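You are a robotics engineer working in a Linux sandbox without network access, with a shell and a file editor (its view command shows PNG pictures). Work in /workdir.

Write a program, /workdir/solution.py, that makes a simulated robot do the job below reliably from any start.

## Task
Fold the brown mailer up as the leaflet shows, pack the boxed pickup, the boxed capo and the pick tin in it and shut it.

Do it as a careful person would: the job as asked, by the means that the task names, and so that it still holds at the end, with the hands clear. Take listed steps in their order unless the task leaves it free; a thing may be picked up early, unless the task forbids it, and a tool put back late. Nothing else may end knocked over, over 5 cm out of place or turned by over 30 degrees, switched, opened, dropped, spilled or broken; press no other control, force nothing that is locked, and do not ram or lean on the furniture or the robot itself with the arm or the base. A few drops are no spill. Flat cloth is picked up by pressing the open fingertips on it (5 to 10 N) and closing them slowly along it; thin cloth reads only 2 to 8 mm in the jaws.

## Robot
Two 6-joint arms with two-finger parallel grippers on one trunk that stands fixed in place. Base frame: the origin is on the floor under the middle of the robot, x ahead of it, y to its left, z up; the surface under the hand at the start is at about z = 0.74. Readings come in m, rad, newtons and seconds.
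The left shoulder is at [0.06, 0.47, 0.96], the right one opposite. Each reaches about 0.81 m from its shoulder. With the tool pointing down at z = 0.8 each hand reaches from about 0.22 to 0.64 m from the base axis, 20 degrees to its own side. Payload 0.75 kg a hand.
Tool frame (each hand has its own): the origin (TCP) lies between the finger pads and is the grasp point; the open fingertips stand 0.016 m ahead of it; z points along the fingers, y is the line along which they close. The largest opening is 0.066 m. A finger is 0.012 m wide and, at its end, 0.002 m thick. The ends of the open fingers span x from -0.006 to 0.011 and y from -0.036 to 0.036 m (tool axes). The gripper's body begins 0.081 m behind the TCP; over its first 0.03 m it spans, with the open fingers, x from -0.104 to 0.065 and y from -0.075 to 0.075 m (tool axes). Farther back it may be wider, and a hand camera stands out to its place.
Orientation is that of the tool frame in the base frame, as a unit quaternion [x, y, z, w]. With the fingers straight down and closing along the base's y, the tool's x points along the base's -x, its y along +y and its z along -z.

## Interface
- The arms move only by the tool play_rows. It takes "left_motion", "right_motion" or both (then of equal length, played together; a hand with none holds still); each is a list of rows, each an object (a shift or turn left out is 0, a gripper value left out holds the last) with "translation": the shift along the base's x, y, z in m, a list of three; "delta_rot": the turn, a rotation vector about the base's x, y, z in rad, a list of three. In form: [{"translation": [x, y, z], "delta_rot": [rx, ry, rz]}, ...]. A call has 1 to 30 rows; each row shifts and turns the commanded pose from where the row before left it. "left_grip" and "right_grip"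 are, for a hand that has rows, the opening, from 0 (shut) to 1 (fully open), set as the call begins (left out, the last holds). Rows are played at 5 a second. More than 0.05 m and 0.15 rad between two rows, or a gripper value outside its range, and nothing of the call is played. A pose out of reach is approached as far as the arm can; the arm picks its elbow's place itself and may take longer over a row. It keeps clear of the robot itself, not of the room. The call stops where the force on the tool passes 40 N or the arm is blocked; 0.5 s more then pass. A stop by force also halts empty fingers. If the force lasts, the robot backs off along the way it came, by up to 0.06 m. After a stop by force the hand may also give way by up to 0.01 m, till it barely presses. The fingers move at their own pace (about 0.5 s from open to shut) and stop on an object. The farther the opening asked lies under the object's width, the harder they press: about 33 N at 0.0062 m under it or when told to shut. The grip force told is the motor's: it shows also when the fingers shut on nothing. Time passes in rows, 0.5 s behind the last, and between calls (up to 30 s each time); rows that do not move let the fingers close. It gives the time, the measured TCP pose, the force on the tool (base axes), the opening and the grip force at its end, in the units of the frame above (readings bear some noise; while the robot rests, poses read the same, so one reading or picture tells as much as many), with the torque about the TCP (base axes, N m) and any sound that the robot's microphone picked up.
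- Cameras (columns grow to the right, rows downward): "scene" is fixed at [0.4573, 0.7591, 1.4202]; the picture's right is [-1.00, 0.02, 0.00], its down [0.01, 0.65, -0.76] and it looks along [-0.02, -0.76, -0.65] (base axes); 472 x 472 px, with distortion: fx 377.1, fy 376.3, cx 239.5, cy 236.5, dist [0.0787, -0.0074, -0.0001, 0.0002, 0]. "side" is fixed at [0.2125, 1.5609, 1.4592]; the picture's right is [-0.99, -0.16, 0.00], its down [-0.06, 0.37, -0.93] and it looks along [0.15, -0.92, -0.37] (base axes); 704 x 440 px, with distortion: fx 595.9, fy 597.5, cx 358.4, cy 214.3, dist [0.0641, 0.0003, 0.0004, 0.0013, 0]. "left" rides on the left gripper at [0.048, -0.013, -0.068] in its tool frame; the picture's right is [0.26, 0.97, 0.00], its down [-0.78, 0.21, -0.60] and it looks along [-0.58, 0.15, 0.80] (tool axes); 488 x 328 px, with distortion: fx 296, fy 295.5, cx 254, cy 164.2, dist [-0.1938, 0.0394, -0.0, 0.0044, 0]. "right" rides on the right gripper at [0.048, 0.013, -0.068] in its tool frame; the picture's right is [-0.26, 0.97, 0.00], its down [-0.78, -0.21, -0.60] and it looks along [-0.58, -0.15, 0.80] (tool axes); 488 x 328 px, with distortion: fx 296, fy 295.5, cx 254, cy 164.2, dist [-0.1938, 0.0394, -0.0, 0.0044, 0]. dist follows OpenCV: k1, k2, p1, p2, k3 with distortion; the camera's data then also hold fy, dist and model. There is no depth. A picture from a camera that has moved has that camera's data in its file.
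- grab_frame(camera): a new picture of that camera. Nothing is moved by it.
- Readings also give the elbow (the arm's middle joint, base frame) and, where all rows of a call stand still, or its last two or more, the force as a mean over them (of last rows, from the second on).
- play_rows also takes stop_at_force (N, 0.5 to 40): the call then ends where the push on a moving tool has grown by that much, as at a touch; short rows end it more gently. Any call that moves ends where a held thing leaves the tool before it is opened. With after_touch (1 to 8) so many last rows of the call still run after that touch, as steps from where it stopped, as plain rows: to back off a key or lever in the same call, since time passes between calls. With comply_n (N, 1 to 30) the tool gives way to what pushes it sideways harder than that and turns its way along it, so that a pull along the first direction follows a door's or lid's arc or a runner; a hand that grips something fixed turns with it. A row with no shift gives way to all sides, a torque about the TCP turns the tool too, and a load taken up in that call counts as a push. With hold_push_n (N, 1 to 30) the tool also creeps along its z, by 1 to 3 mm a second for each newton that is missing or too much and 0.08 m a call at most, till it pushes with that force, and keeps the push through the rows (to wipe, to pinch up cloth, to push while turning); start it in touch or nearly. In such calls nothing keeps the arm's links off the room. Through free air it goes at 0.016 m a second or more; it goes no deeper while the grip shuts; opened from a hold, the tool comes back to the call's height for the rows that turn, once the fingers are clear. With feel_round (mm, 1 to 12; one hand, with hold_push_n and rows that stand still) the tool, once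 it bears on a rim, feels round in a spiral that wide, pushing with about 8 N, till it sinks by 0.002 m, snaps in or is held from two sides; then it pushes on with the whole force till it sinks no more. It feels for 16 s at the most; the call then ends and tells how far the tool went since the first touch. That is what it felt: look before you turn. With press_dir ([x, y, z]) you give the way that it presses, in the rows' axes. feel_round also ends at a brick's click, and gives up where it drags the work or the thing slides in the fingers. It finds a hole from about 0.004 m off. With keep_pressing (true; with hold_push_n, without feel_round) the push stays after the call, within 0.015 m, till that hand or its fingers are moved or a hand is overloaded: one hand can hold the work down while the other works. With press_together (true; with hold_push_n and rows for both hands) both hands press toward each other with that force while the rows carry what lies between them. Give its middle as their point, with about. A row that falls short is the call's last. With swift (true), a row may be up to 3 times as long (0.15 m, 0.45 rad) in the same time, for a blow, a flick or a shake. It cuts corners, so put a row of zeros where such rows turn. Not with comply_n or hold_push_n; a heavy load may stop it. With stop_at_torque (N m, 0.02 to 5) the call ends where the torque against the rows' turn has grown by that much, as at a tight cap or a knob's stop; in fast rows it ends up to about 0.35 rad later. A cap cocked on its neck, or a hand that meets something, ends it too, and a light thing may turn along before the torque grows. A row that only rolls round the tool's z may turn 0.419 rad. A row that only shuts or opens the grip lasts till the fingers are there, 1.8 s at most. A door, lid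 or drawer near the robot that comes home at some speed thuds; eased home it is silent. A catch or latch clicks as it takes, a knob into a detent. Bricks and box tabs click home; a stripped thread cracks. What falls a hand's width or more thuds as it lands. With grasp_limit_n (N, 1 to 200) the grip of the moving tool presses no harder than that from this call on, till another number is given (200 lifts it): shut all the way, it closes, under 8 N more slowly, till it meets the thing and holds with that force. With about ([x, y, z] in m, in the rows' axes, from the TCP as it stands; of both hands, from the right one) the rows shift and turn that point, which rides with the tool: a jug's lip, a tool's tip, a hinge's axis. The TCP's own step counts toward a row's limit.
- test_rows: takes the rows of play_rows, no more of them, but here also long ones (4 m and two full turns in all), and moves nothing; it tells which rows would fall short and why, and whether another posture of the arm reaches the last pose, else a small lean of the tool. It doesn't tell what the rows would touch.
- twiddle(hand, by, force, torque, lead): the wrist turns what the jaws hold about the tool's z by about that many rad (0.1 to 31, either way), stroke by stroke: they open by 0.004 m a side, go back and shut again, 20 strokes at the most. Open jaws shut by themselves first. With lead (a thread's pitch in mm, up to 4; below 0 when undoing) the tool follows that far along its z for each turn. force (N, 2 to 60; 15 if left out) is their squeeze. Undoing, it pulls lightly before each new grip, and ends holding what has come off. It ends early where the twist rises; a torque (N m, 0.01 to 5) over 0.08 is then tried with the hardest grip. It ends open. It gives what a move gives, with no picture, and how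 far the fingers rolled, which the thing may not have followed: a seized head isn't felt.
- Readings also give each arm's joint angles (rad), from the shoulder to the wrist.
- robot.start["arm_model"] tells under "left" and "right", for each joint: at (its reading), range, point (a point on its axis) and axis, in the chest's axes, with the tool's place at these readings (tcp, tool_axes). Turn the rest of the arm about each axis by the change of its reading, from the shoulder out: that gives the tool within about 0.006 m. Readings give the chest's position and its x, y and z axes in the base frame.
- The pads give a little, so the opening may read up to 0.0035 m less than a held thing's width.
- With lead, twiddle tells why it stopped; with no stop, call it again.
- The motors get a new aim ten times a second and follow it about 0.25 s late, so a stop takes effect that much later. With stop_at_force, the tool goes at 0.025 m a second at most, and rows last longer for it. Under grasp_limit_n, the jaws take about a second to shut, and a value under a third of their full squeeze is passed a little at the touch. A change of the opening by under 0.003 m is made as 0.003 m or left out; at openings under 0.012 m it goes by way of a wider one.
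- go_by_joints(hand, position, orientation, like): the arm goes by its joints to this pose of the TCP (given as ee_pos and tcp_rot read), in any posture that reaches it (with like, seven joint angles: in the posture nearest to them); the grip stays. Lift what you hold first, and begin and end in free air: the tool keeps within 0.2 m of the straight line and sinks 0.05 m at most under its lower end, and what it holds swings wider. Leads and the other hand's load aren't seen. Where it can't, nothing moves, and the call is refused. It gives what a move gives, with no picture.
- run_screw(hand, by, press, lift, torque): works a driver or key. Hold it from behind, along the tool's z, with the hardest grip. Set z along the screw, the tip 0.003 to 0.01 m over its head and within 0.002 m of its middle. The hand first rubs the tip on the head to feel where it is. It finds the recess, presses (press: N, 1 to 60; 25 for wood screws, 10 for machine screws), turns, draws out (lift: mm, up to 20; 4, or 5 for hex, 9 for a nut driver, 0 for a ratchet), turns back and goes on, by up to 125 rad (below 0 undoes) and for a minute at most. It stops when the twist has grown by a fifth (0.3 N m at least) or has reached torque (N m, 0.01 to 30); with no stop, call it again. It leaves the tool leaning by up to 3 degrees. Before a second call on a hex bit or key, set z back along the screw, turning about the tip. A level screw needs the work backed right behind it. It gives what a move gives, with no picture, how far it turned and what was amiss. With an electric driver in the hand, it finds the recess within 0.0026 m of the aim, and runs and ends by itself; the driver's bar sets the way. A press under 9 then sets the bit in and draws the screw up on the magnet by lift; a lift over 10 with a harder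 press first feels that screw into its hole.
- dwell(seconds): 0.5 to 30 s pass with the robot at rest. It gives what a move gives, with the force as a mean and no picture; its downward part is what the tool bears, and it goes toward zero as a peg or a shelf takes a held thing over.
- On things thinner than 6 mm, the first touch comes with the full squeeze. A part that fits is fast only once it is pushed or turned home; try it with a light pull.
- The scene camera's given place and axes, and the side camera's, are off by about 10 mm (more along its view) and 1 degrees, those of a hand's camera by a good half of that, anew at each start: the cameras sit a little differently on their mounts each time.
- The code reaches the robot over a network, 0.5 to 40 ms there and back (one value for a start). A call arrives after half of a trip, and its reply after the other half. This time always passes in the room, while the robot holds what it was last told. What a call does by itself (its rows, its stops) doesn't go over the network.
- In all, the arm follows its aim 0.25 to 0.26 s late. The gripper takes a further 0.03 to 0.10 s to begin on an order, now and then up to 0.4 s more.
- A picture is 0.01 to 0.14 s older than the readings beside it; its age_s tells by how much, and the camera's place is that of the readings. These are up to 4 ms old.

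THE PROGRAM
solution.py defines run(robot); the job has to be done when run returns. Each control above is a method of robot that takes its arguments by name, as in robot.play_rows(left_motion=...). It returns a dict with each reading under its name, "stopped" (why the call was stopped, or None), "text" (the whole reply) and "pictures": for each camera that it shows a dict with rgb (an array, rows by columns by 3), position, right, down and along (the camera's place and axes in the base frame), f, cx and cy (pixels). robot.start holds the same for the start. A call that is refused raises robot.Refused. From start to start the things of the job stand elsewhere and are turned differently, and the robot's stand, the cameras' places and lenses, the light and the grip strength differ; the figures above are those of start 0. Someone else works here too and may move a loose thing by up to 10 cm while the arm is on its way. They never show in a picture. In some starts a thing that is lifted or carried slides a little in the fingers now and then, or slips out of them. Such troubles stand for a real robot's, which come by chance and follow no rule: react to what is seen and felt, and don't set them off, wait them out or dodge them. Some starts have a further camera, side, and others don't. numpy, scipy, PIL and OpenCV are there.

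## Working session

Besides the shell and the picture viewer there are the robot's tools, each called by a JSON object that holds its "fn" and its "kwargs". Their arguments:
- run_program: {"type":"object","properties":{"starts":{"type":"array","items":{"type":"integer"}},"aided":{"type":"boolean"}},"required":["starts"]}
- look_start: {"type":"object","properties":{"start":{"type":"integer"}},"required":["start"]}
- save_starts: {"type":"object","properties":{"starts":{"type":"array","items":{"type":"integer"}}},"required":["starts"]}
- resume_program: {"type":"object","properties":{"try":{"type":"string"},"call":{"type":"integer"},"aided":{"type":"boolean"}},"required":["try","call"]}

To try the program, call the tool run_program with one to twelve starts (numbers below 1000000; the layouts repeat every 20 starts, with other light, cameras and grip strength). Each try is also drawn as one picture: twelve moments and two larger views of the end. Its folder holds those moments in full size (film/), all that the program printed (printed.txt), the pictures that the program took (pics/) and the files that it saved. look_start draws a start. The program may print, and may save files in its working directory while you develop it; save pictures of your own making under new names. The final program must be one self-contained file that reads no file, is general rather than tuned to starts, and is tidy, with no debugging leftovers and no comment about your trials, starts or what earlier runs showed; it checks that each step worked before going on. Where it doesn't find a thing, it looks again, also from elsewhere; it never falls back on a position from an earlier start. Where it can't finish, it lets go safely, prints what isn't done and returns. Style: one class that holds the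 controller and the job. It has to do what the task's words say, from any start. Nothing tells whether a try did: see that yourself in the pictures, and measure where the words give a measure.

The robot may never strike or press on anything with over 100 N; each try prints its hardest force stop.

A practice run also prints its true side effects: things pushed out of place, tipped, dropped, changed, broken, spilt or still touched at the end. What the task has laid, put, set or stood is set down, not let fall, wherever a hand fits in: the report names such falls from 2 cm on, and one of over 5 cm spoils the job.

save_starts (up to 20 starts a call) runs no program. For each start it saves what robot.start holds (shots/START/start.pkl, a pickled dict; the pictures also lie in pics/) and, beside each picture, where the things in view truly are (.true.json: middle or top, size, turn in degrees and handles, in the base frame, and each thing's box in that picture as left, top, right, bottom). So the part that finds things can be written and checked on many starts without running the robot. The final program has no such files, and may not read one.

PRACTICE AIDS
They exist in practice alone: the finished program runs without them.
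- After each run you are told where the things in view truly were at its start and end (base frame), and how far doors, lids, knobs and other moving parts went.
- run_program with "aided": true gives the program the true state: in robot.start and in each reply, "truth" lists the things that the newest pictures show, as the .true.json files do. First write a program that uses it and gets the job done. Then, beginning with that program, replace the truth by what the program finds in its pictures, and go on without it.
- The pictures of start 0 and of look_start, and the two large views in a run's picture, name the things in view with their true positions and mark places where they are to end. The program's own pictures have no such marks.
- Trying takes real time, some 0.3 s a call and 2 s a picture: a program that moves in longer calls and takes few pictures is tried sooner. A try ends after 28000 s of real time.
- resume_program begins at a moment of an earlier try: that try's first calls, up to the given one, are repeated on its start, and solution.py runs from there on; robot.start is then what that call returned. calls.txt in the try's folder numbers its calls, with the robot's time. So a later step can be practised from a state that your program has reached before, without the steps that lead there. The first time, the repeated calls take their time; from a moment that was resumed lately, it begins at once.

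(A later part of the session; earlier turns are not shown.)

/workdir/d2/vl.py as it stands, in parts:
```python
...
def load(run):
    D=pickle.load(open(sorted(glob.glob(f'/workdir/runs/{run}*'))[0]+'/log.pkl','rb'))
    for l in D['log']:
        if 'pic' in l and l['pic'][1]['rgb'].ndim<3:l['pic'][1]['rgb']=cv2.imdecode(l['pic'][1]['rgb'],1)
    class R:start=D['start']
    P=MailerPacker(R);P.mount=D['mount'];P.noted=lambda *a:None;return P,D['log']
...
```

View /workdir/tmp/a.png

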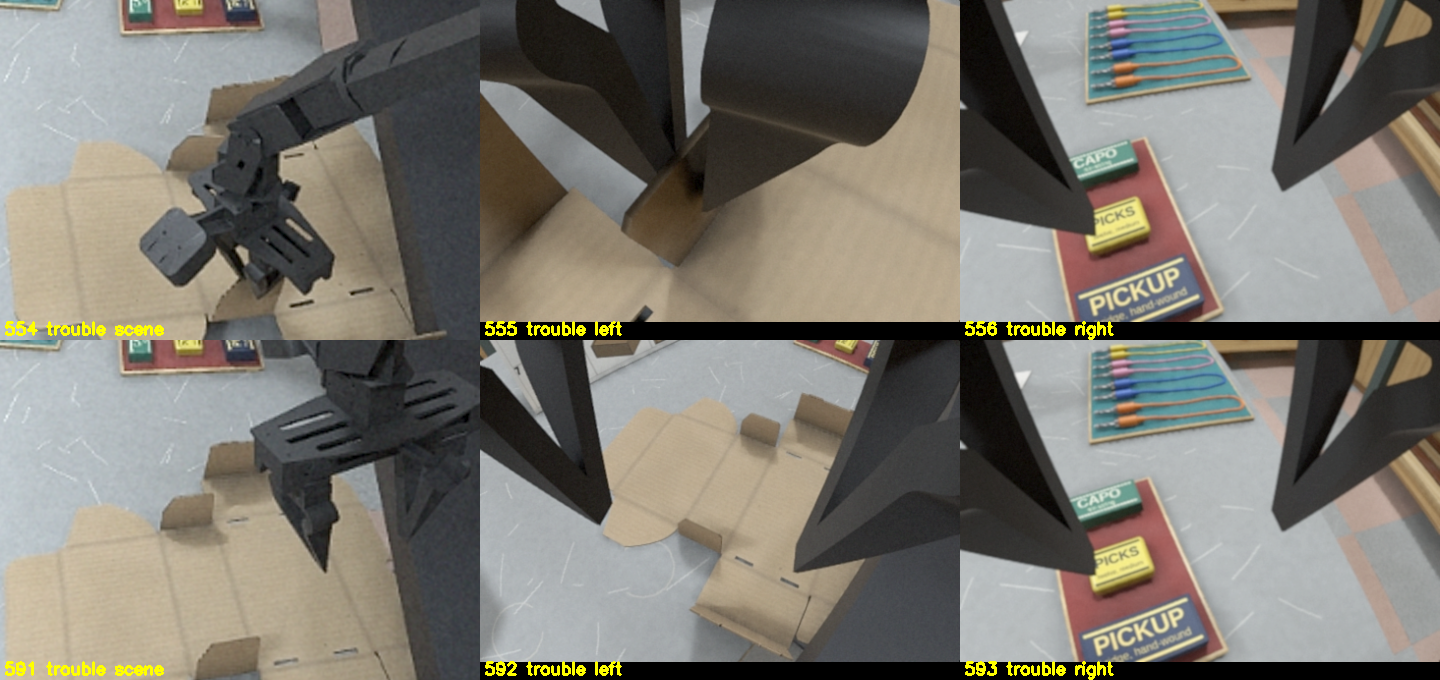

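```bash
cd /workdir && cat > tmp/t1.py <<'E'
import sys,pickle,glob,numpy as np
np.set_printoptions(precision=0,suppress=True,linewidth=200)
L=pickle.load(open(glob.glob(f'runs/{sys.argv[1]}')[0]+'/log.pkl','rb'))['log']
a,b=map(int,sys.argv[2:4]);names=sys.argv[4:] or ['brown mailer']
old={}
for l in L:
  T={t['name']:t for t in l.get('truth') or []}
  ch={n[13:]:round(t['now']) for n,t in T.items() if 'now' in t and abs(t['now']-old.get(n,0))>1.5}
  old.update({n:t['now'] for n,t in T.items() if 'now' in t and n[13:] in ch})
  if a<=l['n']<=b:
    B=l['box'];print(l['n'],'/'.join(w for w in l['where'][1:] if w not in('move','move_hands','play','call'))[-26:],'bel',np.array([B[0,3],B[1,3],np.degrees(np.arctan2(B[1,0],B[0,0]))]),*[f"{n[-6:]}{np.array(T[n]['centre'])*1000} {T[n]['yaw']} t{T[n]['tilt']}" for n in names if n in T],f"w{l.get('left_gripper_width',0)*1000:.1f}/{l.get('right_gripper_width',0)*1000:.1f}",np.array(l.get('left_wrist_torque',[0]))*100,ch or '')
E
python tmp/t1.py 070_start400 546 554; for s in 401 404 408 409 412 415; do n=$(grep "CHECK 4 " runs/070_start$s/out.txt | cut -d' ' -f3); python tmp/t1.py 070_start$s $((n+8)) $((n+12)) | grep -E "pitch|slide" | cut -c1-200; done; python - <<'E'
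import pickle
L=pickle.load(open('runs/070_start400/log.pkl','rb'))['log']
seen={}
for l in L:
    for t in l.get('truth') or []: seen[t['name']]=t
for n,t in seen.items():
    if 'mailer ' not in n or 'leaf' in n: print(n,t.get('centre'),t.get('size'),t.get('yaw'))
E
```

```text
546 wall/hold_ear/pinch/travel bel [296. 230. -92.] mailer[284. 230. 742.] -91.0 t0 w0.0/66.0 [-21. -23.  -1.] 
547 wall/hold_ear/pinch/travel bel [296. 230. -92.] mailer[284. 230. 742.] -91.0 t0 w45.8/66.0 [ 7. 32.  6.] 
548 front_wall/hold_ear/pinch bel [296. 230. -92.] mailer[284. 230. 742.] -91.0 t0 w45.8/66.0 [10. 30. 10.] 
549 front_wall/hold_ear/pinch bel [296. 230. -92.] mailer[284. 230. 742.] -91.0 t0 w1.8/66.0 [10. 50.  8.] {'left back ear': 97}
550 t_wall/hold_ear/pinch/peek bel [296. 230. -92.] mailer[284. 230. 742.] -91.0 t0 w0.0/0.0 [0] 
551 front_wall/pitch bel [296. 230. -92.] mailer[283. 229. 754.] -91.0 t7 w1.8/66.0 [12. 31.  4.] {'left back ear': 95}
552 front_wall/carry/slide bel [345. 205. -52.] mailer[260. 227. 756.] -81.0 t5 w7.3/66.0 [  30.   42. -119.] {'left back ear': 90}
553 front_wall/carry/slide bel [366. 146.  -8.] mailer[284. 213. 771.] -72.0 t1 w7.3/66.0 [ -8. -22. -42.] {'left back ear': 94, 'back wall': 10, 'left inner wall': 7, 'left wall top': 70, 'front wall': -2}
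554 troubled/peek bel [366. 146.  -8.] mailer[284. 213. 771.] -72.0 t1 w0.0/0.0 [0] 
533 front_wall/pitch bel [301. 240. -92.] mailer[300. 236. 756.] -93.0 t6 w2.0/65.9 [ 3. 43. -3.] 
534 front_wall/carry/slide bel [345. 205. -52.] mailer[344. 199. 756.] -53.0 t6 w2.0/65.9 [ 3. 34. -2.] 
535 front_wall/carry/slide bel [366. 146.  -8.] mailer[365. 141. 756.] -9.0 t6 w2.0/65.9 [-19.  -8.   3.] {'left back ear': 88}
536 front_wall/pitch bel [366. 146.  -8.] mailer[366. 142. 742.] -9.0 t0 w2.0/65.9 [17. 22. -9.] 
482 front_wall/pitch bel [300. 238. -91.] mailer[300. 235. 753.] -92.0 t7 w1.9/66.0 [ 5. 29.  6.] {'left back ear': 94}
483 front_wall/carry/slide bel [345. 205. -52.] mailer[345. 201. 756.] -53.0 t6 w1.9/66.0 [ -5. -13. -13.] 
484 front_wall/carry/slide bel [366. 146.  -8.] mailer[368. 140. 757.] -9.0 t6 w1.9/66.0 [ 13.  15. -14.] 
485 front_wall/pitch bel [366. 146.  -8.] mailer[368. 142. 742.] -9.0 t0 w1.9/66.0 [19. 19. -9.] 
468 front_wall/pitch bel [305. 254. -91.] mailer[302. 256. 755.] -90.0 t7 w1.9/66.0 [ 4. 28.  6.] {'left back ear': 92}
469 front_wall/carry/slide bel [345. 205. -52.] mailer[344. 205. 758.] -52.0 t6 w1.9/66.0 [ -2.  -7. -15.] 
470 front_wall/carry/slide bel [366. 146.  -8.] mailer[367. 144. 758.] -8.0 t6 w1.9/66.0 [  1.  -1. -14.] 
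471 front_wall/pitch bel [366. 146.  -8.] mailer[369. 147. 743.] -7.0 t1 w1.9/66.0 [ 13.  15. -10.] 
547 front_wall/pitch bel [301. 240. -92.] mailer[300. 237. 757.] -92.0 t6 w1.9/65.9 [ 6. 42.  5.] 
548 front_wall/carry/slide bel [345. 205. -52.] mailer[343. 205. 758.] -53.0 t6 w1.9/65.9 [ 16.  33. -14.] 
549 front_wall/carry/slide bel [366. 146.  -8.] mailer[363. 145. 758.] -8.0 t6 w1.9/65.9 [-6. -6. -9.] 
550 front_wall/pitch bel [366. 146.  -8.] mailer[363. 147. 742.] -9.0 t0 w1.9/65.9 [ 20.  26. -15.] 
462 front_wall/pitch bel [293. 221. -94.] mailer[291. 223. 757.] -94.0 t6 w1.8/65.8 [11. 37. 11.] 
463 front_wall/carry/slide bel [345. 205. -52.] mailer[342. 207. 757.] -53.0 t6 w1.8/65.8 [ 4. 40.  3.] 
464 front_wall/carry/slide bel [366. 146.  -8.] mailer[363. 144. 758.] -9.0 t6 w1.8/65.8 [  5.   2. -15.] 
465 front_wall/pitch bel [366. 146.  -8.] mailer[362. 148. 742.] -9.0 t0 w1.8/65.8 [20. 21. -9.] 
472 front_wall/pitch bel [293. 219. -94.] mailer[292. 225. 757.] -93.0 t6 w1.7/66.0 [ 0. 26.  9.] 
473 front_wall/carry/slide bel [345. 205. -52.] mailer[343. 211. 757.] -52.0 t6 w1.7/66.0 [ 3. -2. -6.] 
474 front_wall/carry/slide bel [366. 146.  -8.] mailer[365. 152. 757.] -8.0 t6 w1.7/66.0 [ 3.  5. -9.] 
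475 front_wall/pitch bel [366. 146.  -8.] mailer[365. 154. 742.] -8.0 t0 w1.7/66.0 [18. 19. -9.] 
brown mailer [0.291, 0.217, 0.742] [0.206, 0.123, 0.003] -75.0
boxed pickup [0.353, -0.239, 0.76] [0.1, 0.045, 0.022] -81.0
boxed capo [0.505, -0.215, 0.758] [0.085, 0.036, 0.018] -81.0
pick tin [0.429, -0.227, 0.757] [0.06, 0.042, 0.016] -81.0
red goods board [0.427, -0.228, 0.744] [0.13, 0.22, 0.009] -81.0
orange jack plug [0.652, -0.246, 0.756] [0.014, 0.014, 0.072] -179.0
orange patch cord [0.669, -0.364, 0.752] None None
```

```bash
cd /workdir && cat > tmp/te.py <<'E'
import sys,pickle,cv2,numpy as np
sys.path.insert(0,'dev');from vis0 import proj
out=[]
for n in (400,404,401,406):
    p=pickle.load(open(f'runs/070_start{n}/log.pkl','rb'))['start']['pictures']['scene']
    # rectify onto the table plane: x 50..450, y -450..500
    xs,ys=np.meshgrid(np.arange(60,420,1.),np.arange(500,-450,-1.5))
    P=np.stack([xs,ys,0*xs+740],-1)/1000
    R=np.array([p['right'],p['down'],p['along']]);Q=(P-p['position'])@R.T;x,y=Q[...,0]/Q[...,2],Q[...,1]/Q[...,2];r=x*x+y*y;g=1+r*(p['dist'][0]+r*p['dist'][1])
    im=cv2.remap(p['rgb'][...,::-1].copy(),(p['f']*x*g+p['cx']).astype('f'),(p['fy']*y*g+p['cy']).astype('f'),cv2.INTER_CUBIC)
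    for X in (100,150,200,250):
        im[::6,X-60]=(0,255,255);cv2.putText(im,str(X),(X-75,12),0,.4,(0,255,255),1)
    out.append(im)
cv2.imwrite('tmp/a.png',np.hstack(out))
E
python tmp/te.py
```

```text
(no output)
```

View /workdir/tmp/a.png

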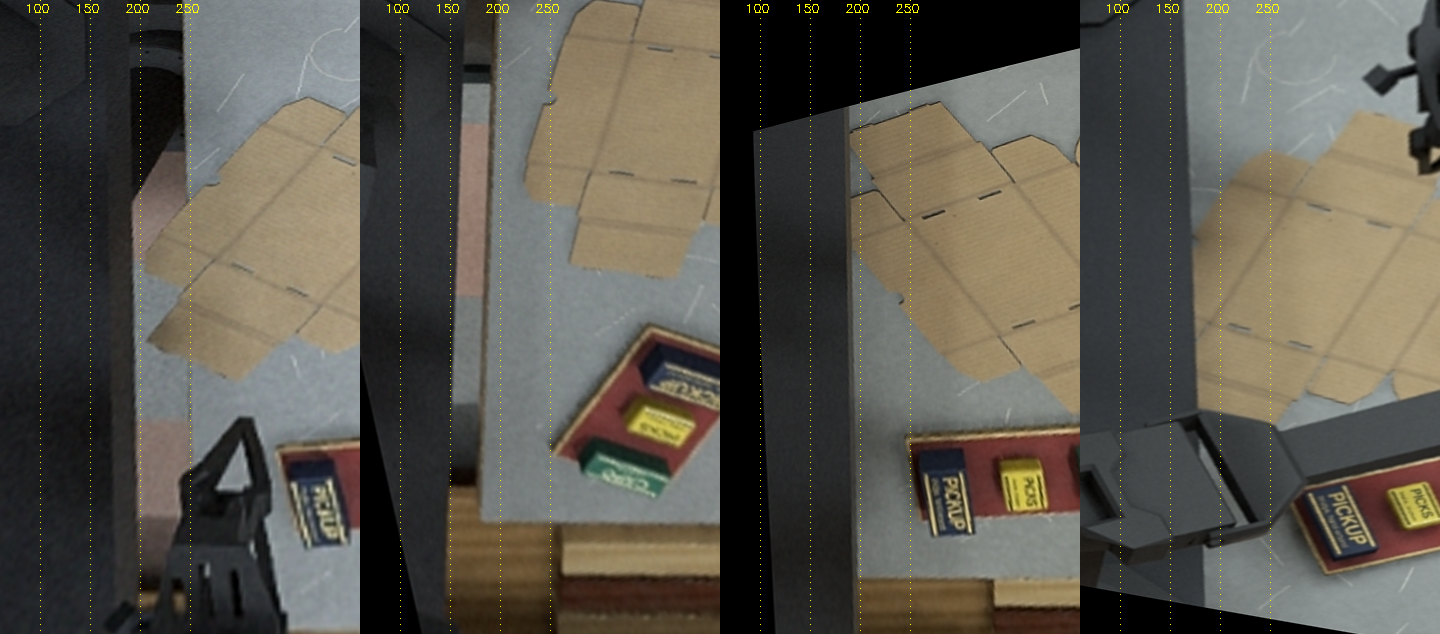

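```bash
cd /workdir && sed -n '/^CHECK 7 /,$p' runs/069_start316/out.txt | grep -v "LOST" | cut -c1-170 | head -42; echo; echo == 402; sed -n '/^CHECK 10 /,$p' runs/070_start402/out.txt | cut -c1-200 | head -20; echo == 414; sed -n '/^CHECK 12 /,$p' runs/070_start414/out.txt | cut -c1-200 | head -30
```

```text
CHECK 7 633 t=998 [323. 178. -78.] F=79 RFE=84 RT=14 RI=84 B=47 RBE=91 LFE=-13 LT=91 LBE=92 LI=6
641 look r1 157:0.87 e[ 0.2 -2.3 -0.1] d1.2 LT=98(91)~1 RT=93(14)~1
647 look r1 144:0.84 e[ 1.2 -1.8 -0.2] d1.1 F=0(0)~1 B=44(45)~2 RT=92(14)~3
652 pinch: box[-3.  1.  0.] F=83 B=45 LBE=90 w1.8 e[-2.  0. -2.]
655 back up: box[-2.  2.  1.] B=88 w1.8 e[-3.  2. -2.]
663 look r1 308:0.88 e[ 3.  -6.8 -0. ] d1.8 B=95(89)~2 L=-6(-0)~3 RT=95(14)~1
667 look r2 227:0.80 e[ 4.3 -6.6 -0.3] d1.0 B=88(90)~1 L=-14(-0)~5 LT=98(91)~5 RT=97(14)~0
675 look r3 288:0.91 e[ 3.  -6.5 -0.1] d0.9 B=100(90)~1 L=-14(-0)~1 LT=98(91)~5 RT=97(14)~0
679 look r4 254:0.81 e[ 3.2 -6.3 -0.1] d0.8 B=100(90)~1 L=-15(-0)~1 LT=99(91)~5 RT=97(14)~0
685 pinch: box[-8.  3.  0.] B=77 w1.8 e[-1.  2.  1.]
687 raised: box[-10.   5.   0.] RO=62 RT=10 RI=40 LBE=90 w1.8 e[6. 2. 0.]
695 look r1 197:0.85 e[ 1.  -0.7  0.7] d1.3 B=80(76)~2 L=-15(-0)~5 LT=99(91)~5 RO=21(33)~2 RT=86(10)~2
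WRONG 695 False {'right outer': 33} {'right outer': 21} [ 1. -1.  1.]
698 back up: box[-1. -1.  1.] RO=33 RI=66 B=88 w1.8 e[-5. -0. -3.]
703 straddle: box[-1. -1.  1.] RT=16 RI=98 w66.0 e[1. 2. 1.]
705 upright: box[-1. -1.  1.] tilt1 RFE=90 RO=90 RT=11 RI=80 w66.0 e[1. 1. 0.]
712 rolled: box[-3. -0.  1.] RT=34 RI=129 w20.4 e[-3.  0.  1.]
714 shut: box[-4.  0.  1.] RT=57 RI=122 RBE=90 w8.0 e[-1.  1.  1.]
717 f4.0: box[-3. -0.  1.] RT=60 RI=120 w9.0 e[-1. -1. -2.]
719 f5.5: box[-3. -0.  1.]  w9.0 e[-1. -2. -6.]
721 f7.0: box[-3. -0. -0.]  w9.0 e[-1. -4. -8.]
723 f8.5: box[-3. -0. -0.]  w9.2 e[ -1.  -7. -14.]
726 latched: box[-1.  2.  2.] tilt2  w8.2 e[ 1. -2. -7.]
CHECK 8 729 t=1146 [405. 162. -52.] F=84 RFE=90 RO=90 RT=61 RI=119 B=89 RBE=90 LFE=-13 LT=91 LBE=90 LI=6
737 look l1 143:0.80 e[ 1.6 -1.6 -1. ] d1.6 F=75(84)~1 L=-10(-1)~2 LT=99(91)~2 RBE=97(90)~5 RT=90(61)~5
WRONG 737 False {'right top': 61, 'right inner': 119} {'right top': 90, 'right inner': 90} [ 2. -2. -1.]
744 look l1 245:0.89 e[ 1.3 -2.7  0. ] d1.6 F=77(84)~1 RBE=97(90)~5 RO=77(90)~2
749 pinch: box[-4. -1.  1.] tilt2 LFE=-14 LO=1 w2.2 e[-3.  3. -2.]
751 top: box[-1.  5. -3.] tilt5 LFE=141 LO=3 w3.0 e[-7.  8. -4.]
756 free: box[-5.  0. -0.] tilt2 LFE=83 LO=1 w25.4 e[-4.  1. -2.]
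CHECK 9 757 t=1206 [440. 108. -60.] F=83 RFE=90 RO=90 RT=61 RI=118 B=89 RBE=90 LFE=83 LT=91 LBE=90 LI=6
765 look l1 164:0.88 e[ 1.4 -3.3  0.9] d1.4 RBE=97(90)~5 RO=77(90)~5
770 pinch: box[-3. -2. -1.] tilt3 LT=86 LI=4 w1.8 e[-1. -0. -1.]
772 raised: box[-1. -2.  0.] tilt3 LFE=87 LO=75 LT=38 LI=-2 w1.8 e[-3.  0. -2.]
780 look l1 253:0.92 e[ 0.6 -2.6  1.1] d1.6 LO=38(41)~1 LT=63(66)~2 RBE=97(90)~5 RW=-5(1)~2 RO=79(90)~4
784 straddle: box[-2. -1. -1.] tilt3 LFE=83 LO=44 LT=103 LI=6 w66.0 e[-1. -0. -1.]
786 upright: box[-2.  2. -1.] tilt3 LFE=92 LO=90 LT=79 w66.0 e[-3.  1. -2.]
793 rolled: box[ 2.  3. -1.] tilt3 LT=90 LI=74 w21.8 e[1. 3. 4.]
795 shut: box[ 2.  3. -1.] tilt3 LFE=89 LT=85 LI=82 w18.6 e[2. 3. 4.]
797 rock: box[-0.  2. -2.] tilt3 LT=70 LI=108 w10.4 e[-2.  3.  4.]
800 light: box[-0.  2. -1.] tilt3  w10.6 e[-2.  3.  2.]
802 shut: box[ 1.  3. -1.] tilt3 LI=111 w8.4 e[-2.  3.  2.]

== 402
CHECK 10 1024 t=1525 [ 430.  112. -108.] B=90 RBE=90 RO=90 LBE=90 RFE=90 RI=97 RT=83 LO=90 LT=82 LI=98 LFE=90 F=89
1029 pinch: box[ 0. -0.  0.] F=89 w8.7 e[-2. -0.  1.]
1037 look l1 214:0.94 e[-0.6 -0.5 -0.2] d1.3 
1045 good boxed pickup 4 off 2.9 z 749 (100, 45, 22) e [ 3.1  1.2 -0.5]
Trouble in packing the boxed pickup: the right hand has no room to look from.
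TROUBLE 1045 the right hand has no room to look from ['pack', 'find_good', 'find_good', 'peer']
1048 trouble: box[0. 1. 0.]  w65.7 e[ 1.  1. -0.] w65.7 e[ 0. -1.  3.]
1058 look l1 202:0.95 e[-0.1 -0.7  0. ] d1.3 
1064 good boxed pickup 1 off 3.7 z 749 (100, 45, 22) e [ 4.6  1.4 -2.1]
Trouble in packing the boxed pickup: the right hand has no room to look from.
TROUBLE 1064 the right hand has no room to look from ['pack', 'find_good', 'find_good', 'peer']
1067 trouble: box[-0.  1. -0.]  w65.7 e[ 0. -0. -0.] w65.7 e[-1. -0. -1.]
1077 look l1 255:0.95 e[-0.8  0.7 -0.2] d1.4 
1083 good boxed pickup 4 off 3.6 z 749 (100, 45, 22) e [ 3.4 -2.6 -2. ]
Trouble in packing the boxed pickup: the right hand has no room to look from.
TROUBLE 1083 the right hand has no room to look from ['pack', 'find_good', 'find_good', 'peer']
1086 trouble: box[ 1. -0.  0.]  w65.7 e[-1. -1.  0.] w65.7 e[-0.  1. -2.]
1093 end: box[ 1. -0.  0.] 
== 414
CHECK 12 949 t=1484 [357.  80. -12.] RI=96 RT=83 RBE=90 RO=90 F=89 RFE=90 B=90 LT=81 LI=98 LO=90 LFE=90 LBE=90
955 good pick tin 4 off 1.0 z 749 (60, 42, 16) e [0.1 2.2 2. ]
959 good pick tin 2 off 0.7 z 749 (60, 42, 16) e [1.4 2.2 1.8]
971 picked: box[1. 0. 0.]  w41.2 e[-1. -4.  1.]
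977 look l1 172:0.92 e[ 0.9 -0.5  0.6] d1.3 
981 over: box[-1.  0. -1.]  w41.2 e[-0. -5. -2.]
987 placed: box[-2.  0. -1.]  w49.3 e[ 1. -3.  2.]
992 no fit pick tin in box [-52.6   2.1  90. ] 0.751 0
Trouble in packing the pick tin: the pick tin is not in its place.
TROUBLE 992 the pick tin is not in its place ['pack']
995 trouble: box[-2.  0. -1.]  w65.5 e[5. 1. 1.] w66.1 e[ 3. -3.  1.]
1007 look l1 212:0.92 e[ 1.3 -0.2  0.2] d1.3 
1013 no fit pick tin in box [-52.6   2.1  90. ] 0.751 0
1017 no fit pick tin in box [-52.6   2.1  90. ] 0.751 0
1022 no fit pick tin in box [-52.6   2.1  90. ] 0.751 0
1026 good pick tin 2 off 3.8 z 749 (60, 42, 16) e [-19.3 -37.3 -84.4]
1030 good pick tin 2 off 1.5 z 749 (60, 42, 16) e [ 1.1 -1.8  0.4]
1034 good pick tin 2 off 1.4 z 749 (60, 42, 16) e [ 1.3 -5.1 -1.2]
Trouble in packing the pick tin: something is in the way beside the pick tin.
TROUBLE 1042 something is in the way beside the pick tin ['pack', 'pick']
1045 trouble: box[-5.  0. -1.]  w65.5 e[ 0.  2. -2.] w66.1 e[10. -1. 13.]
1057 look l1 174:0.98 e[1.2 0.2 0.4] d1.3 
1063 no fit pick tin in box [-52.8   2.2  90. ] 0.751 0
1067 no fit pick tin in box [-52.8   2.2  90. ] 0.751 0
1071 no fit pick tin in box [-52.8   2.2  90. ] 0.751 0
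1075 good pick tin 4 off 1.9 z 749 (60, 42, 16) e [-3.   2.5 -3.5]
1079 good pick tin 1 off 2.7 z 749 (60, 42, 16) e [ 0.4 -1.4  8.1]
Trouble in packing the pick tin: something is in the way beside the pick tin.
TROUBLE 1085 something is in the way beside the pick tin ['pack', 'pick']
1088 trouble: box[-5.  1. -1.]  w65.5 e[ 1.  1. -2.] w65.5 e[ 5.  0. 13.]
```

```bash
cd /workdir && echo == 412; sed -n '/^CHECK 10 /,/^CHECK 13 /p' runs/070_start412/out.txt | cut -c1-200 | head -60; echo == 415; sed -n '/^CHECK 10 /,/^CHECK 11 /p' runs/070_start415/out.txt | cut -c1-200 | head -30
```

```text
== 412
CHECK 10 773 t=1240 [ 431.  111. -106.] RO=90 RBE=90 RT=83 B=89 RFE=90 RI=96 F=89 LO=90 LBE=90 LT=82 LI=97 LFE=90
778 pinch: box[-2.  1.  1.]  w8.5 e[ 1.  3. -3.]
786 look l1 216:0.94 e[-0.2  0.5 -0.6] d1.4 
794 good boxed pickup 4 off 2.3 z 749 (100, 22, 45) e [ -5.4 -10.7  -0.4]
798 good boxed pickup 2 off 1.1 z 749 (100, 45, 22) e [-6.6  0.2  0.7]
Trouble in packing the boxed pickup: the arm was stopped: stopped in row 4 (right hand): the held thing left the tool; the commanded pose is now the measured one.
TROUBLE 811 the arm was stopped: stopped in row 4 (right hand): the held thing left the tool; the commanded pose is now the measured one ['pack', 'pick', 'move', 'move_hands']
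814 trouble: box[ 0. -0.  1.]  w66.0 e[0. 0. 0.] w13.3 e[0. 0. 0.]
Trouble in packing the boxed pickup: the arm was stopped: stopped in row 2 (right hand): the force on the tool passed its limit at 40 N (the readings are from after the stop); the commanded pose is no
TROUBLE 818 the arm was stopped: stopped in row 2 (right hand): the force on the tool passed its limit at 40 N (the readings are from after the stop); the commanded pose is now the measured one ['clea
821 trouble: box[ 0. -0.  1.]  w66.0 e[0. 0. 0.] w0.0 e[0. 0. 0.]
835 look l1 186:0.99 e[-0.8 -0.5 -0.6] d1.3 
841 good boxed pickup 4 off 0.9 z 749 (100, 45, 22) e [-8.8 -0.8  1.4]
845 good boxed pickup 2 off 1.0 z 749 (100, 45, 22) e [-3.9  1.4  0.8]
860 picked: box[1. 1. 1.]  w44.6 e[ 1. -3. -3.]
866 look l1 119:0.92 e[-0.6  0.3 -0.9] d1.2 
870 over: box[ 1. -0.  1.]  w44.6 e[-2. -1. -4.]
876 placed: box[0. 1. 1.]  w52.7 e[-2. -2.  0.]
881 no fit boxed pickup in box [ 2.8  5.8 90. ] 0.754 0
CHECK 11 882 t=1391 [357.  82. -13.] RO=90 RBE=90 RT=84 B=89 RFE=90 RI=96 F=89 LO=90 LBE=90 LT=82 LI=97 LFE=90
888 good boxed capo 4 off 1.2 z 749 (85, 36, 18) e [-7.7  1.1 -0. ]
892 good boxed capo 4 off 0.4 z 749 (85, 36, 18) e [-10.5   1.4  -0.5]
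WRONG 892 boxed capo [-10.5   1.2 179.5]
907 picked: box[0. 1. 1.]  w35.4 e[ 1. -2. -1.]
913 look l1 153:0.99 e[ 0.5  0.1 -0.5] d1.3 
917 over: box[-0. -0.  1.]  w35.4 e[-2. -0. -2.]
923 placed: box[ 2. -1.  1.]  w43.5 e[-1.  1.  3.]
928 no fit boxed capo in box [58.3  5.3 90. ] 0.752 0
CHECK 12 929 t=1454 [358.  83. -13.] RO=90 RBE=90 RT=84 B=89 RFE=90 RI=95 F=89 LO=90 LBE=90 LT=82 LI=97 LFE=90
935 good pick tin 4 off 0.9 z 749 (60, 42, 16) e [-5.   1.  -3.8]
939 good pick tin 2 off 1.2 z 749 (60, 42, 16) e [-6.6 -0.1  0.5]
953 picked: box[ 2. -1.  1.]  w41.4 e[-1.  1.  0.]
959 look l1 143:0.94 e[-1.1  1.8 -0.2] d1.4 
963 over: box[ 1. -2.  0.]  w41.4 e[-2.  0. -0.]
969 placed: box[-1. -2.  0.]  w49.2 e[-2.  0.  3.]
974 no fit pick tin in box [-53.7   6.1  89. ] 0.751 0
CHECK 13 975 t=1516 [358.  84. -12.] RO=90 RBE=90 RT=84 B=89 RFE=90 RI=95 F=89 LO=90 LBE=90 LT=82 LI=97 LFE=90
== 415
CHECK 10 760 t=1172 [ 435.  114. -105.] RO=90 RT=83 RBE=90 RI=96 RFE=90 B=90 F=89 LO=90 LBE=90 LT=81 LI=99 LFE=90
765 pinch: box[ 2.  0. -0.]  w8.3 e[ 1.  2. -1.]
773 look l1 178:0.96 e[ 0.6 -1.2  0.2] d1.3 
780 look l1 222:0.93 e[-0.1 -1.9 -0.3] d1.5 
788 good boxed pickup 4 off 1.9 z 749 (100, 45, 22) e [-1.3 -0.6  2.4]
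792 good boxed pickup 2 off 0.6 z 749 (100, 45, 22) e [ 0.  -2.3  1.2]
808 picked: box[-0.  1.  0.]  w44.6 e[ 0. -4. -2.]
SOUND 809 heard: thud
Trouble in packing the boxed pickup: the arm was stopped: stopped in row 8 (right hand): the held thing left the tool; the commanded pose is now the measured one.
TROUBLE 809 the arm was stopped: stopped in row 8 (right hand): the held thing left the tool; the commanded pose is now the measured one ['pack', 'place', 'travel', 'move']
812 trouble: box[-0.  1.  0.]  w66.0 e[0. 0. 0.] w17.5 e[0. 0. 0.]
822 placed: box[-0.  1.  0.]  w7.9 e[-0. -1.  1.]
837 look l1 195:0.96 e[ 0.1 -0.3 -0.1] d1.2 
843 no fit boxed pickup in box [  -0.2 -250.6  -53. ] 0.767 19
848 no fit boxed pickup in box [  -0.2 -250.6  -53. ] 0.767 19
854 good boxed pickup 4 off 2.1 z 749 (100, 45, 22) e [-1.6 -0.9  3.5]
858 good boxed pickup 2 off 1.0 z 749 (100, 45, 22) e [ 1.  -0.1  2.7]
874 picked: box[-0.  0.  0.]  w47.2 e[-0. -2. -3.]
880 look l1 152:0.99 e[-0.4  1.2 -0. ] d1.3 
884 over: box[ 1. -1.  0.]  w46.9 e[-3. -1. -5.]
896 placed: box[1. 2. 0.]  w53.5 e[-2.  1.  3.]
901 no fit boxed pickup in box [  2.4   3.5 -93. ] 0.754 0
CHECK 11 902 t=1389 [353.  88. -12.] RO=90 RT=84 RBE=90 RI=95 RFE=90 B=90 F=89 LO=90 LBE=90 LT=81 LI=99 LFE=90
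```

```bash
cd /workdir && python d2/sheet.py 070_start414 992,1022,1030 && cp tmp/a.png tmp/b1.png && python d2/sheet.py 070_start415 810,843,854 && python -c "
import cv2,numpy as np
cv2.imwrite('tmp/a.png',np.vstack([cv2.imread('tmp/b1.png'),cv2.imread('tmp/a.png')]))"; python tmp/t1.py 070_start412 800 819 'boxed pickup' | cut -c1-150; python tmp/t1.py 070_start415 803 810 'boxed pickup' 'pick tin' | cut -c1-190;  python tmp/t1.py 070_start415 838 877 'boxed pickup' 'pick tin' | cut -c1-190 | awk 'NR%5==0'
```

```text
800 pack/pick/travel bel [357.  82. -13.] pickup[ 307. -162.  760.] -164.0 t0 w66.0/66.0 [0. 8. 3.] 
801 pack/pick/snap/wait bel [357.  82. -13.] pickup[ 307. -162.  760.] -164.0 t0 w66.0/66.0 [2. 9. 0.] 
802 pack/pick/snap bel [357.  82. -13.] pickup[ 307. -162.  760.] -164.0 t0 w0.0/0.0 [0] 
803 pack/pick bel [357.  82. -13.] pickup[ 307. -162.  760.] -164.0 t0 w66.0/66.0 [ 4. 10.  0.] 
804 pack/pick/touch_down bel [357.  82. -13.] pickup[ 307. -162.  760.] -164.0 t0 w66.0/66.0 [ 1.  6. -2.] 
805 pack/pick/touch_down bel [357.  82. -13.] pickup[ 307. -162.  760.] -164.0 t0 w66.0/66.0 [ 5. 10.  2.] 
806 pack/pick/touch_down bel [357.  82. -13.] pickup[ 307. -162.  760.] -164.0 t0 w66.0/65.8 [2. 9. 2.] 
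807 pack/pick/touch_down bel [357.  82. -13.] pickup[ 307. -162.  760.] -164.0 t0 w66.0/65.8 [2. 5. 0.] 
808 pack/pick/touch_down bel [357.  82. -13.] pickup[ 307. -162.  760.] -164.0 t0 w66.0/65.5 [ 1.  6. -1.] 
809 pack/pick bel [357.  82. -13.] pickup[ 307. -162.  760.] -164.0 t0 w66.0/66.0 [0. 5. 2.] 
810 pack/pick bel [357.  82. -13.] pickup[ 308. -164.  760.] -164.0 t0 w66.0/44.6 [4. 5. 4.] 
811 pack/pick bel [357.  82. -13.] pickup[ 307. -165.  760.] -163.0 t0 w66.0/13.3 [-12. -22.   0.] 
812 troubled/peek bel [357.  82. -13.] pickup[ 307. -165.  760.] -163.0 t0 w0.0/0.0 [0] 
813 troubled/peek bel [357.  82. -13.] pickup[ 307. -165.  760.] -163.0 t0 w0.0/0.0 [0] 
814 troubled/peek bel [357.  82. -13.] pickup[ 307. -165.  760.] -163.0 t0 w0.0/0.0 [0] 
815 clear_hands/travel bel [357.  82. -13.] pickup[ 307. -165.  760.] -163.0 t0 w66.0/0.0 [ 6. 12.  3.] 
816 clear_hands/travel bel [357.  82. -13.] pickup[ 307. -165.  760.] -163.0 t0 w66.0/0.0 [8. 8. 0.] 
817 clear_hands/set_down bel [357.  82. -13.] pickup[ 307. -165.  760.] -163.0 t0 w66.0/0.0 [6. 7. 0.] 
818 _hands/set_down/touch_down bel [357.  82. -13.] pickup[ 308. -164.  760.] -163.0 t0 w66.0/0.0 [6. 7. 2.] 
819 troubled/peek bel [357.  82. -13.] pickup[ 308. -164.  760.] -163.0 t0 w0.0/0.0 [0] 
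803 pack/pick/touch_down bel [353.  86. -12.] pickup[ 297. -226.  760.] -60.0 t0 ck tin[ 363. -188.  757.] -60.0 t0 w66.0/65.7 [-1.  4. -1.] 
804 pack/pick/touch_down bel [353.  86. -12.] pickup[ 297. -226.  760.] -60.0 t0 ck tin[ 363. -188.  757.] -60.0 t0 w66.0/65.3 [-3.  4.  3.] 
805 pack/pick bel [353.  86. -12.] pickup[ 297. -226.  760.] -60.0 t0 ck tin[ 364. -188.  757.] -60.0 t0 w66.0/66.0 [-1.  2. -1.] 
806 pack/pick bel [353.  86. -12.] pickup[ 294. -228.  760.] -60.0 t0 ck tin[ 363. -188.  757.] -60.0 t0 w66.0/44.6 [-1.  4. -4.] 
807 pack/pick bel [353.  86. -12.] pickup[ 295. -227.  785.] -60.0 t0 ck tin[ 363. -188.  757.] -60.0 t0 w66.0/44.6 [ 0.  2. -2.] 
808 pack/pick/peek bel [353.  86. -12.] pickup[ 295. -227.  785.] -60.0 t0 ck tin[ 363. -188.  757.] -60.0 t0 w0.0/0.0 [0] 
809 pack/place/travel bel [353.  86. -12.] pickup[ 305. -154.  767.] -66.0 t19 ck tin[ 363. -187.  757.] -60.0 t0 w66.0/17.5 [1. 5. 3.] 
810 troubled/peek bel [353.  86. -12.] pickup[ 305. -154.  767.] -66.0 t19 ck tin[ 363. -187.  757.] -60.0 t0 w0.0/0.0 [0] 
842 d/find_good/peer/snap/wait bel [353.  86. -12.] pickup[ 306. -153.  767.] -64.0 t19 ck tin[ 365. -186.  757.] -60.0 t0 w66.0/66.0 [-13. -13.   2.] 
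847 d/find_good/peer/snap/wait bel [353.  86. -12.] pickup[ 306. -153.  767.] -64.0 t19 ck tin[ 365. -186.  757.] -60.0 t0 w66.0/66.0 [ -6. -11.   1.] 
852 good/find_good/peer/travel bel [353.  86. -12.] pickup[ 306. -153.  767.] -64.0 t19 ck tin[ 365. -186.  757.] -60.0 t0 w66.0/66.0 [-3. -3.  2.] 
857 d/find_good/peer/snap/wait bel [353.  86. -12.] pickup[ 306. -153.  767.] -64.0 t19 ck tin[ 365. -186.  757.] -60.0 t0 w66.0/66.0 [-3. -3.  1.] 
862 pack/pick/snap/wait bel [353.  86. -12.] pickup[ 306. -153.  767.] -64.0 t19 ck tin[ 365. -186.  757.] -60.0 t0 w66.0/66.0 [-1. -2. -1.] 
867 pack/pick/touch_down bel [353.  86. -12.] pickup[ 306. -153.  767.] -64.0 t19 ck tin[ 365. -186.  757.] -60.0 t0 w66.0/66.0 [-3. -2. -4.] 
872 pack/pick bel [353.  86. -12.] pickup[ 305. -153.  767.] -65.0 t18 ck tin[ 365. -186.  757.] -60.0 t0 w66.0/47.2 [-2. -4. -4.] 
877 lace/look/look/view/travel bel [353.  86. -12.] pickup[356.  99. 843.] -104.0 t19 ck tin[ 365. -186.  757.] -60.0 t0 w66.0/47.2 [-25. -12.   3.] 
```

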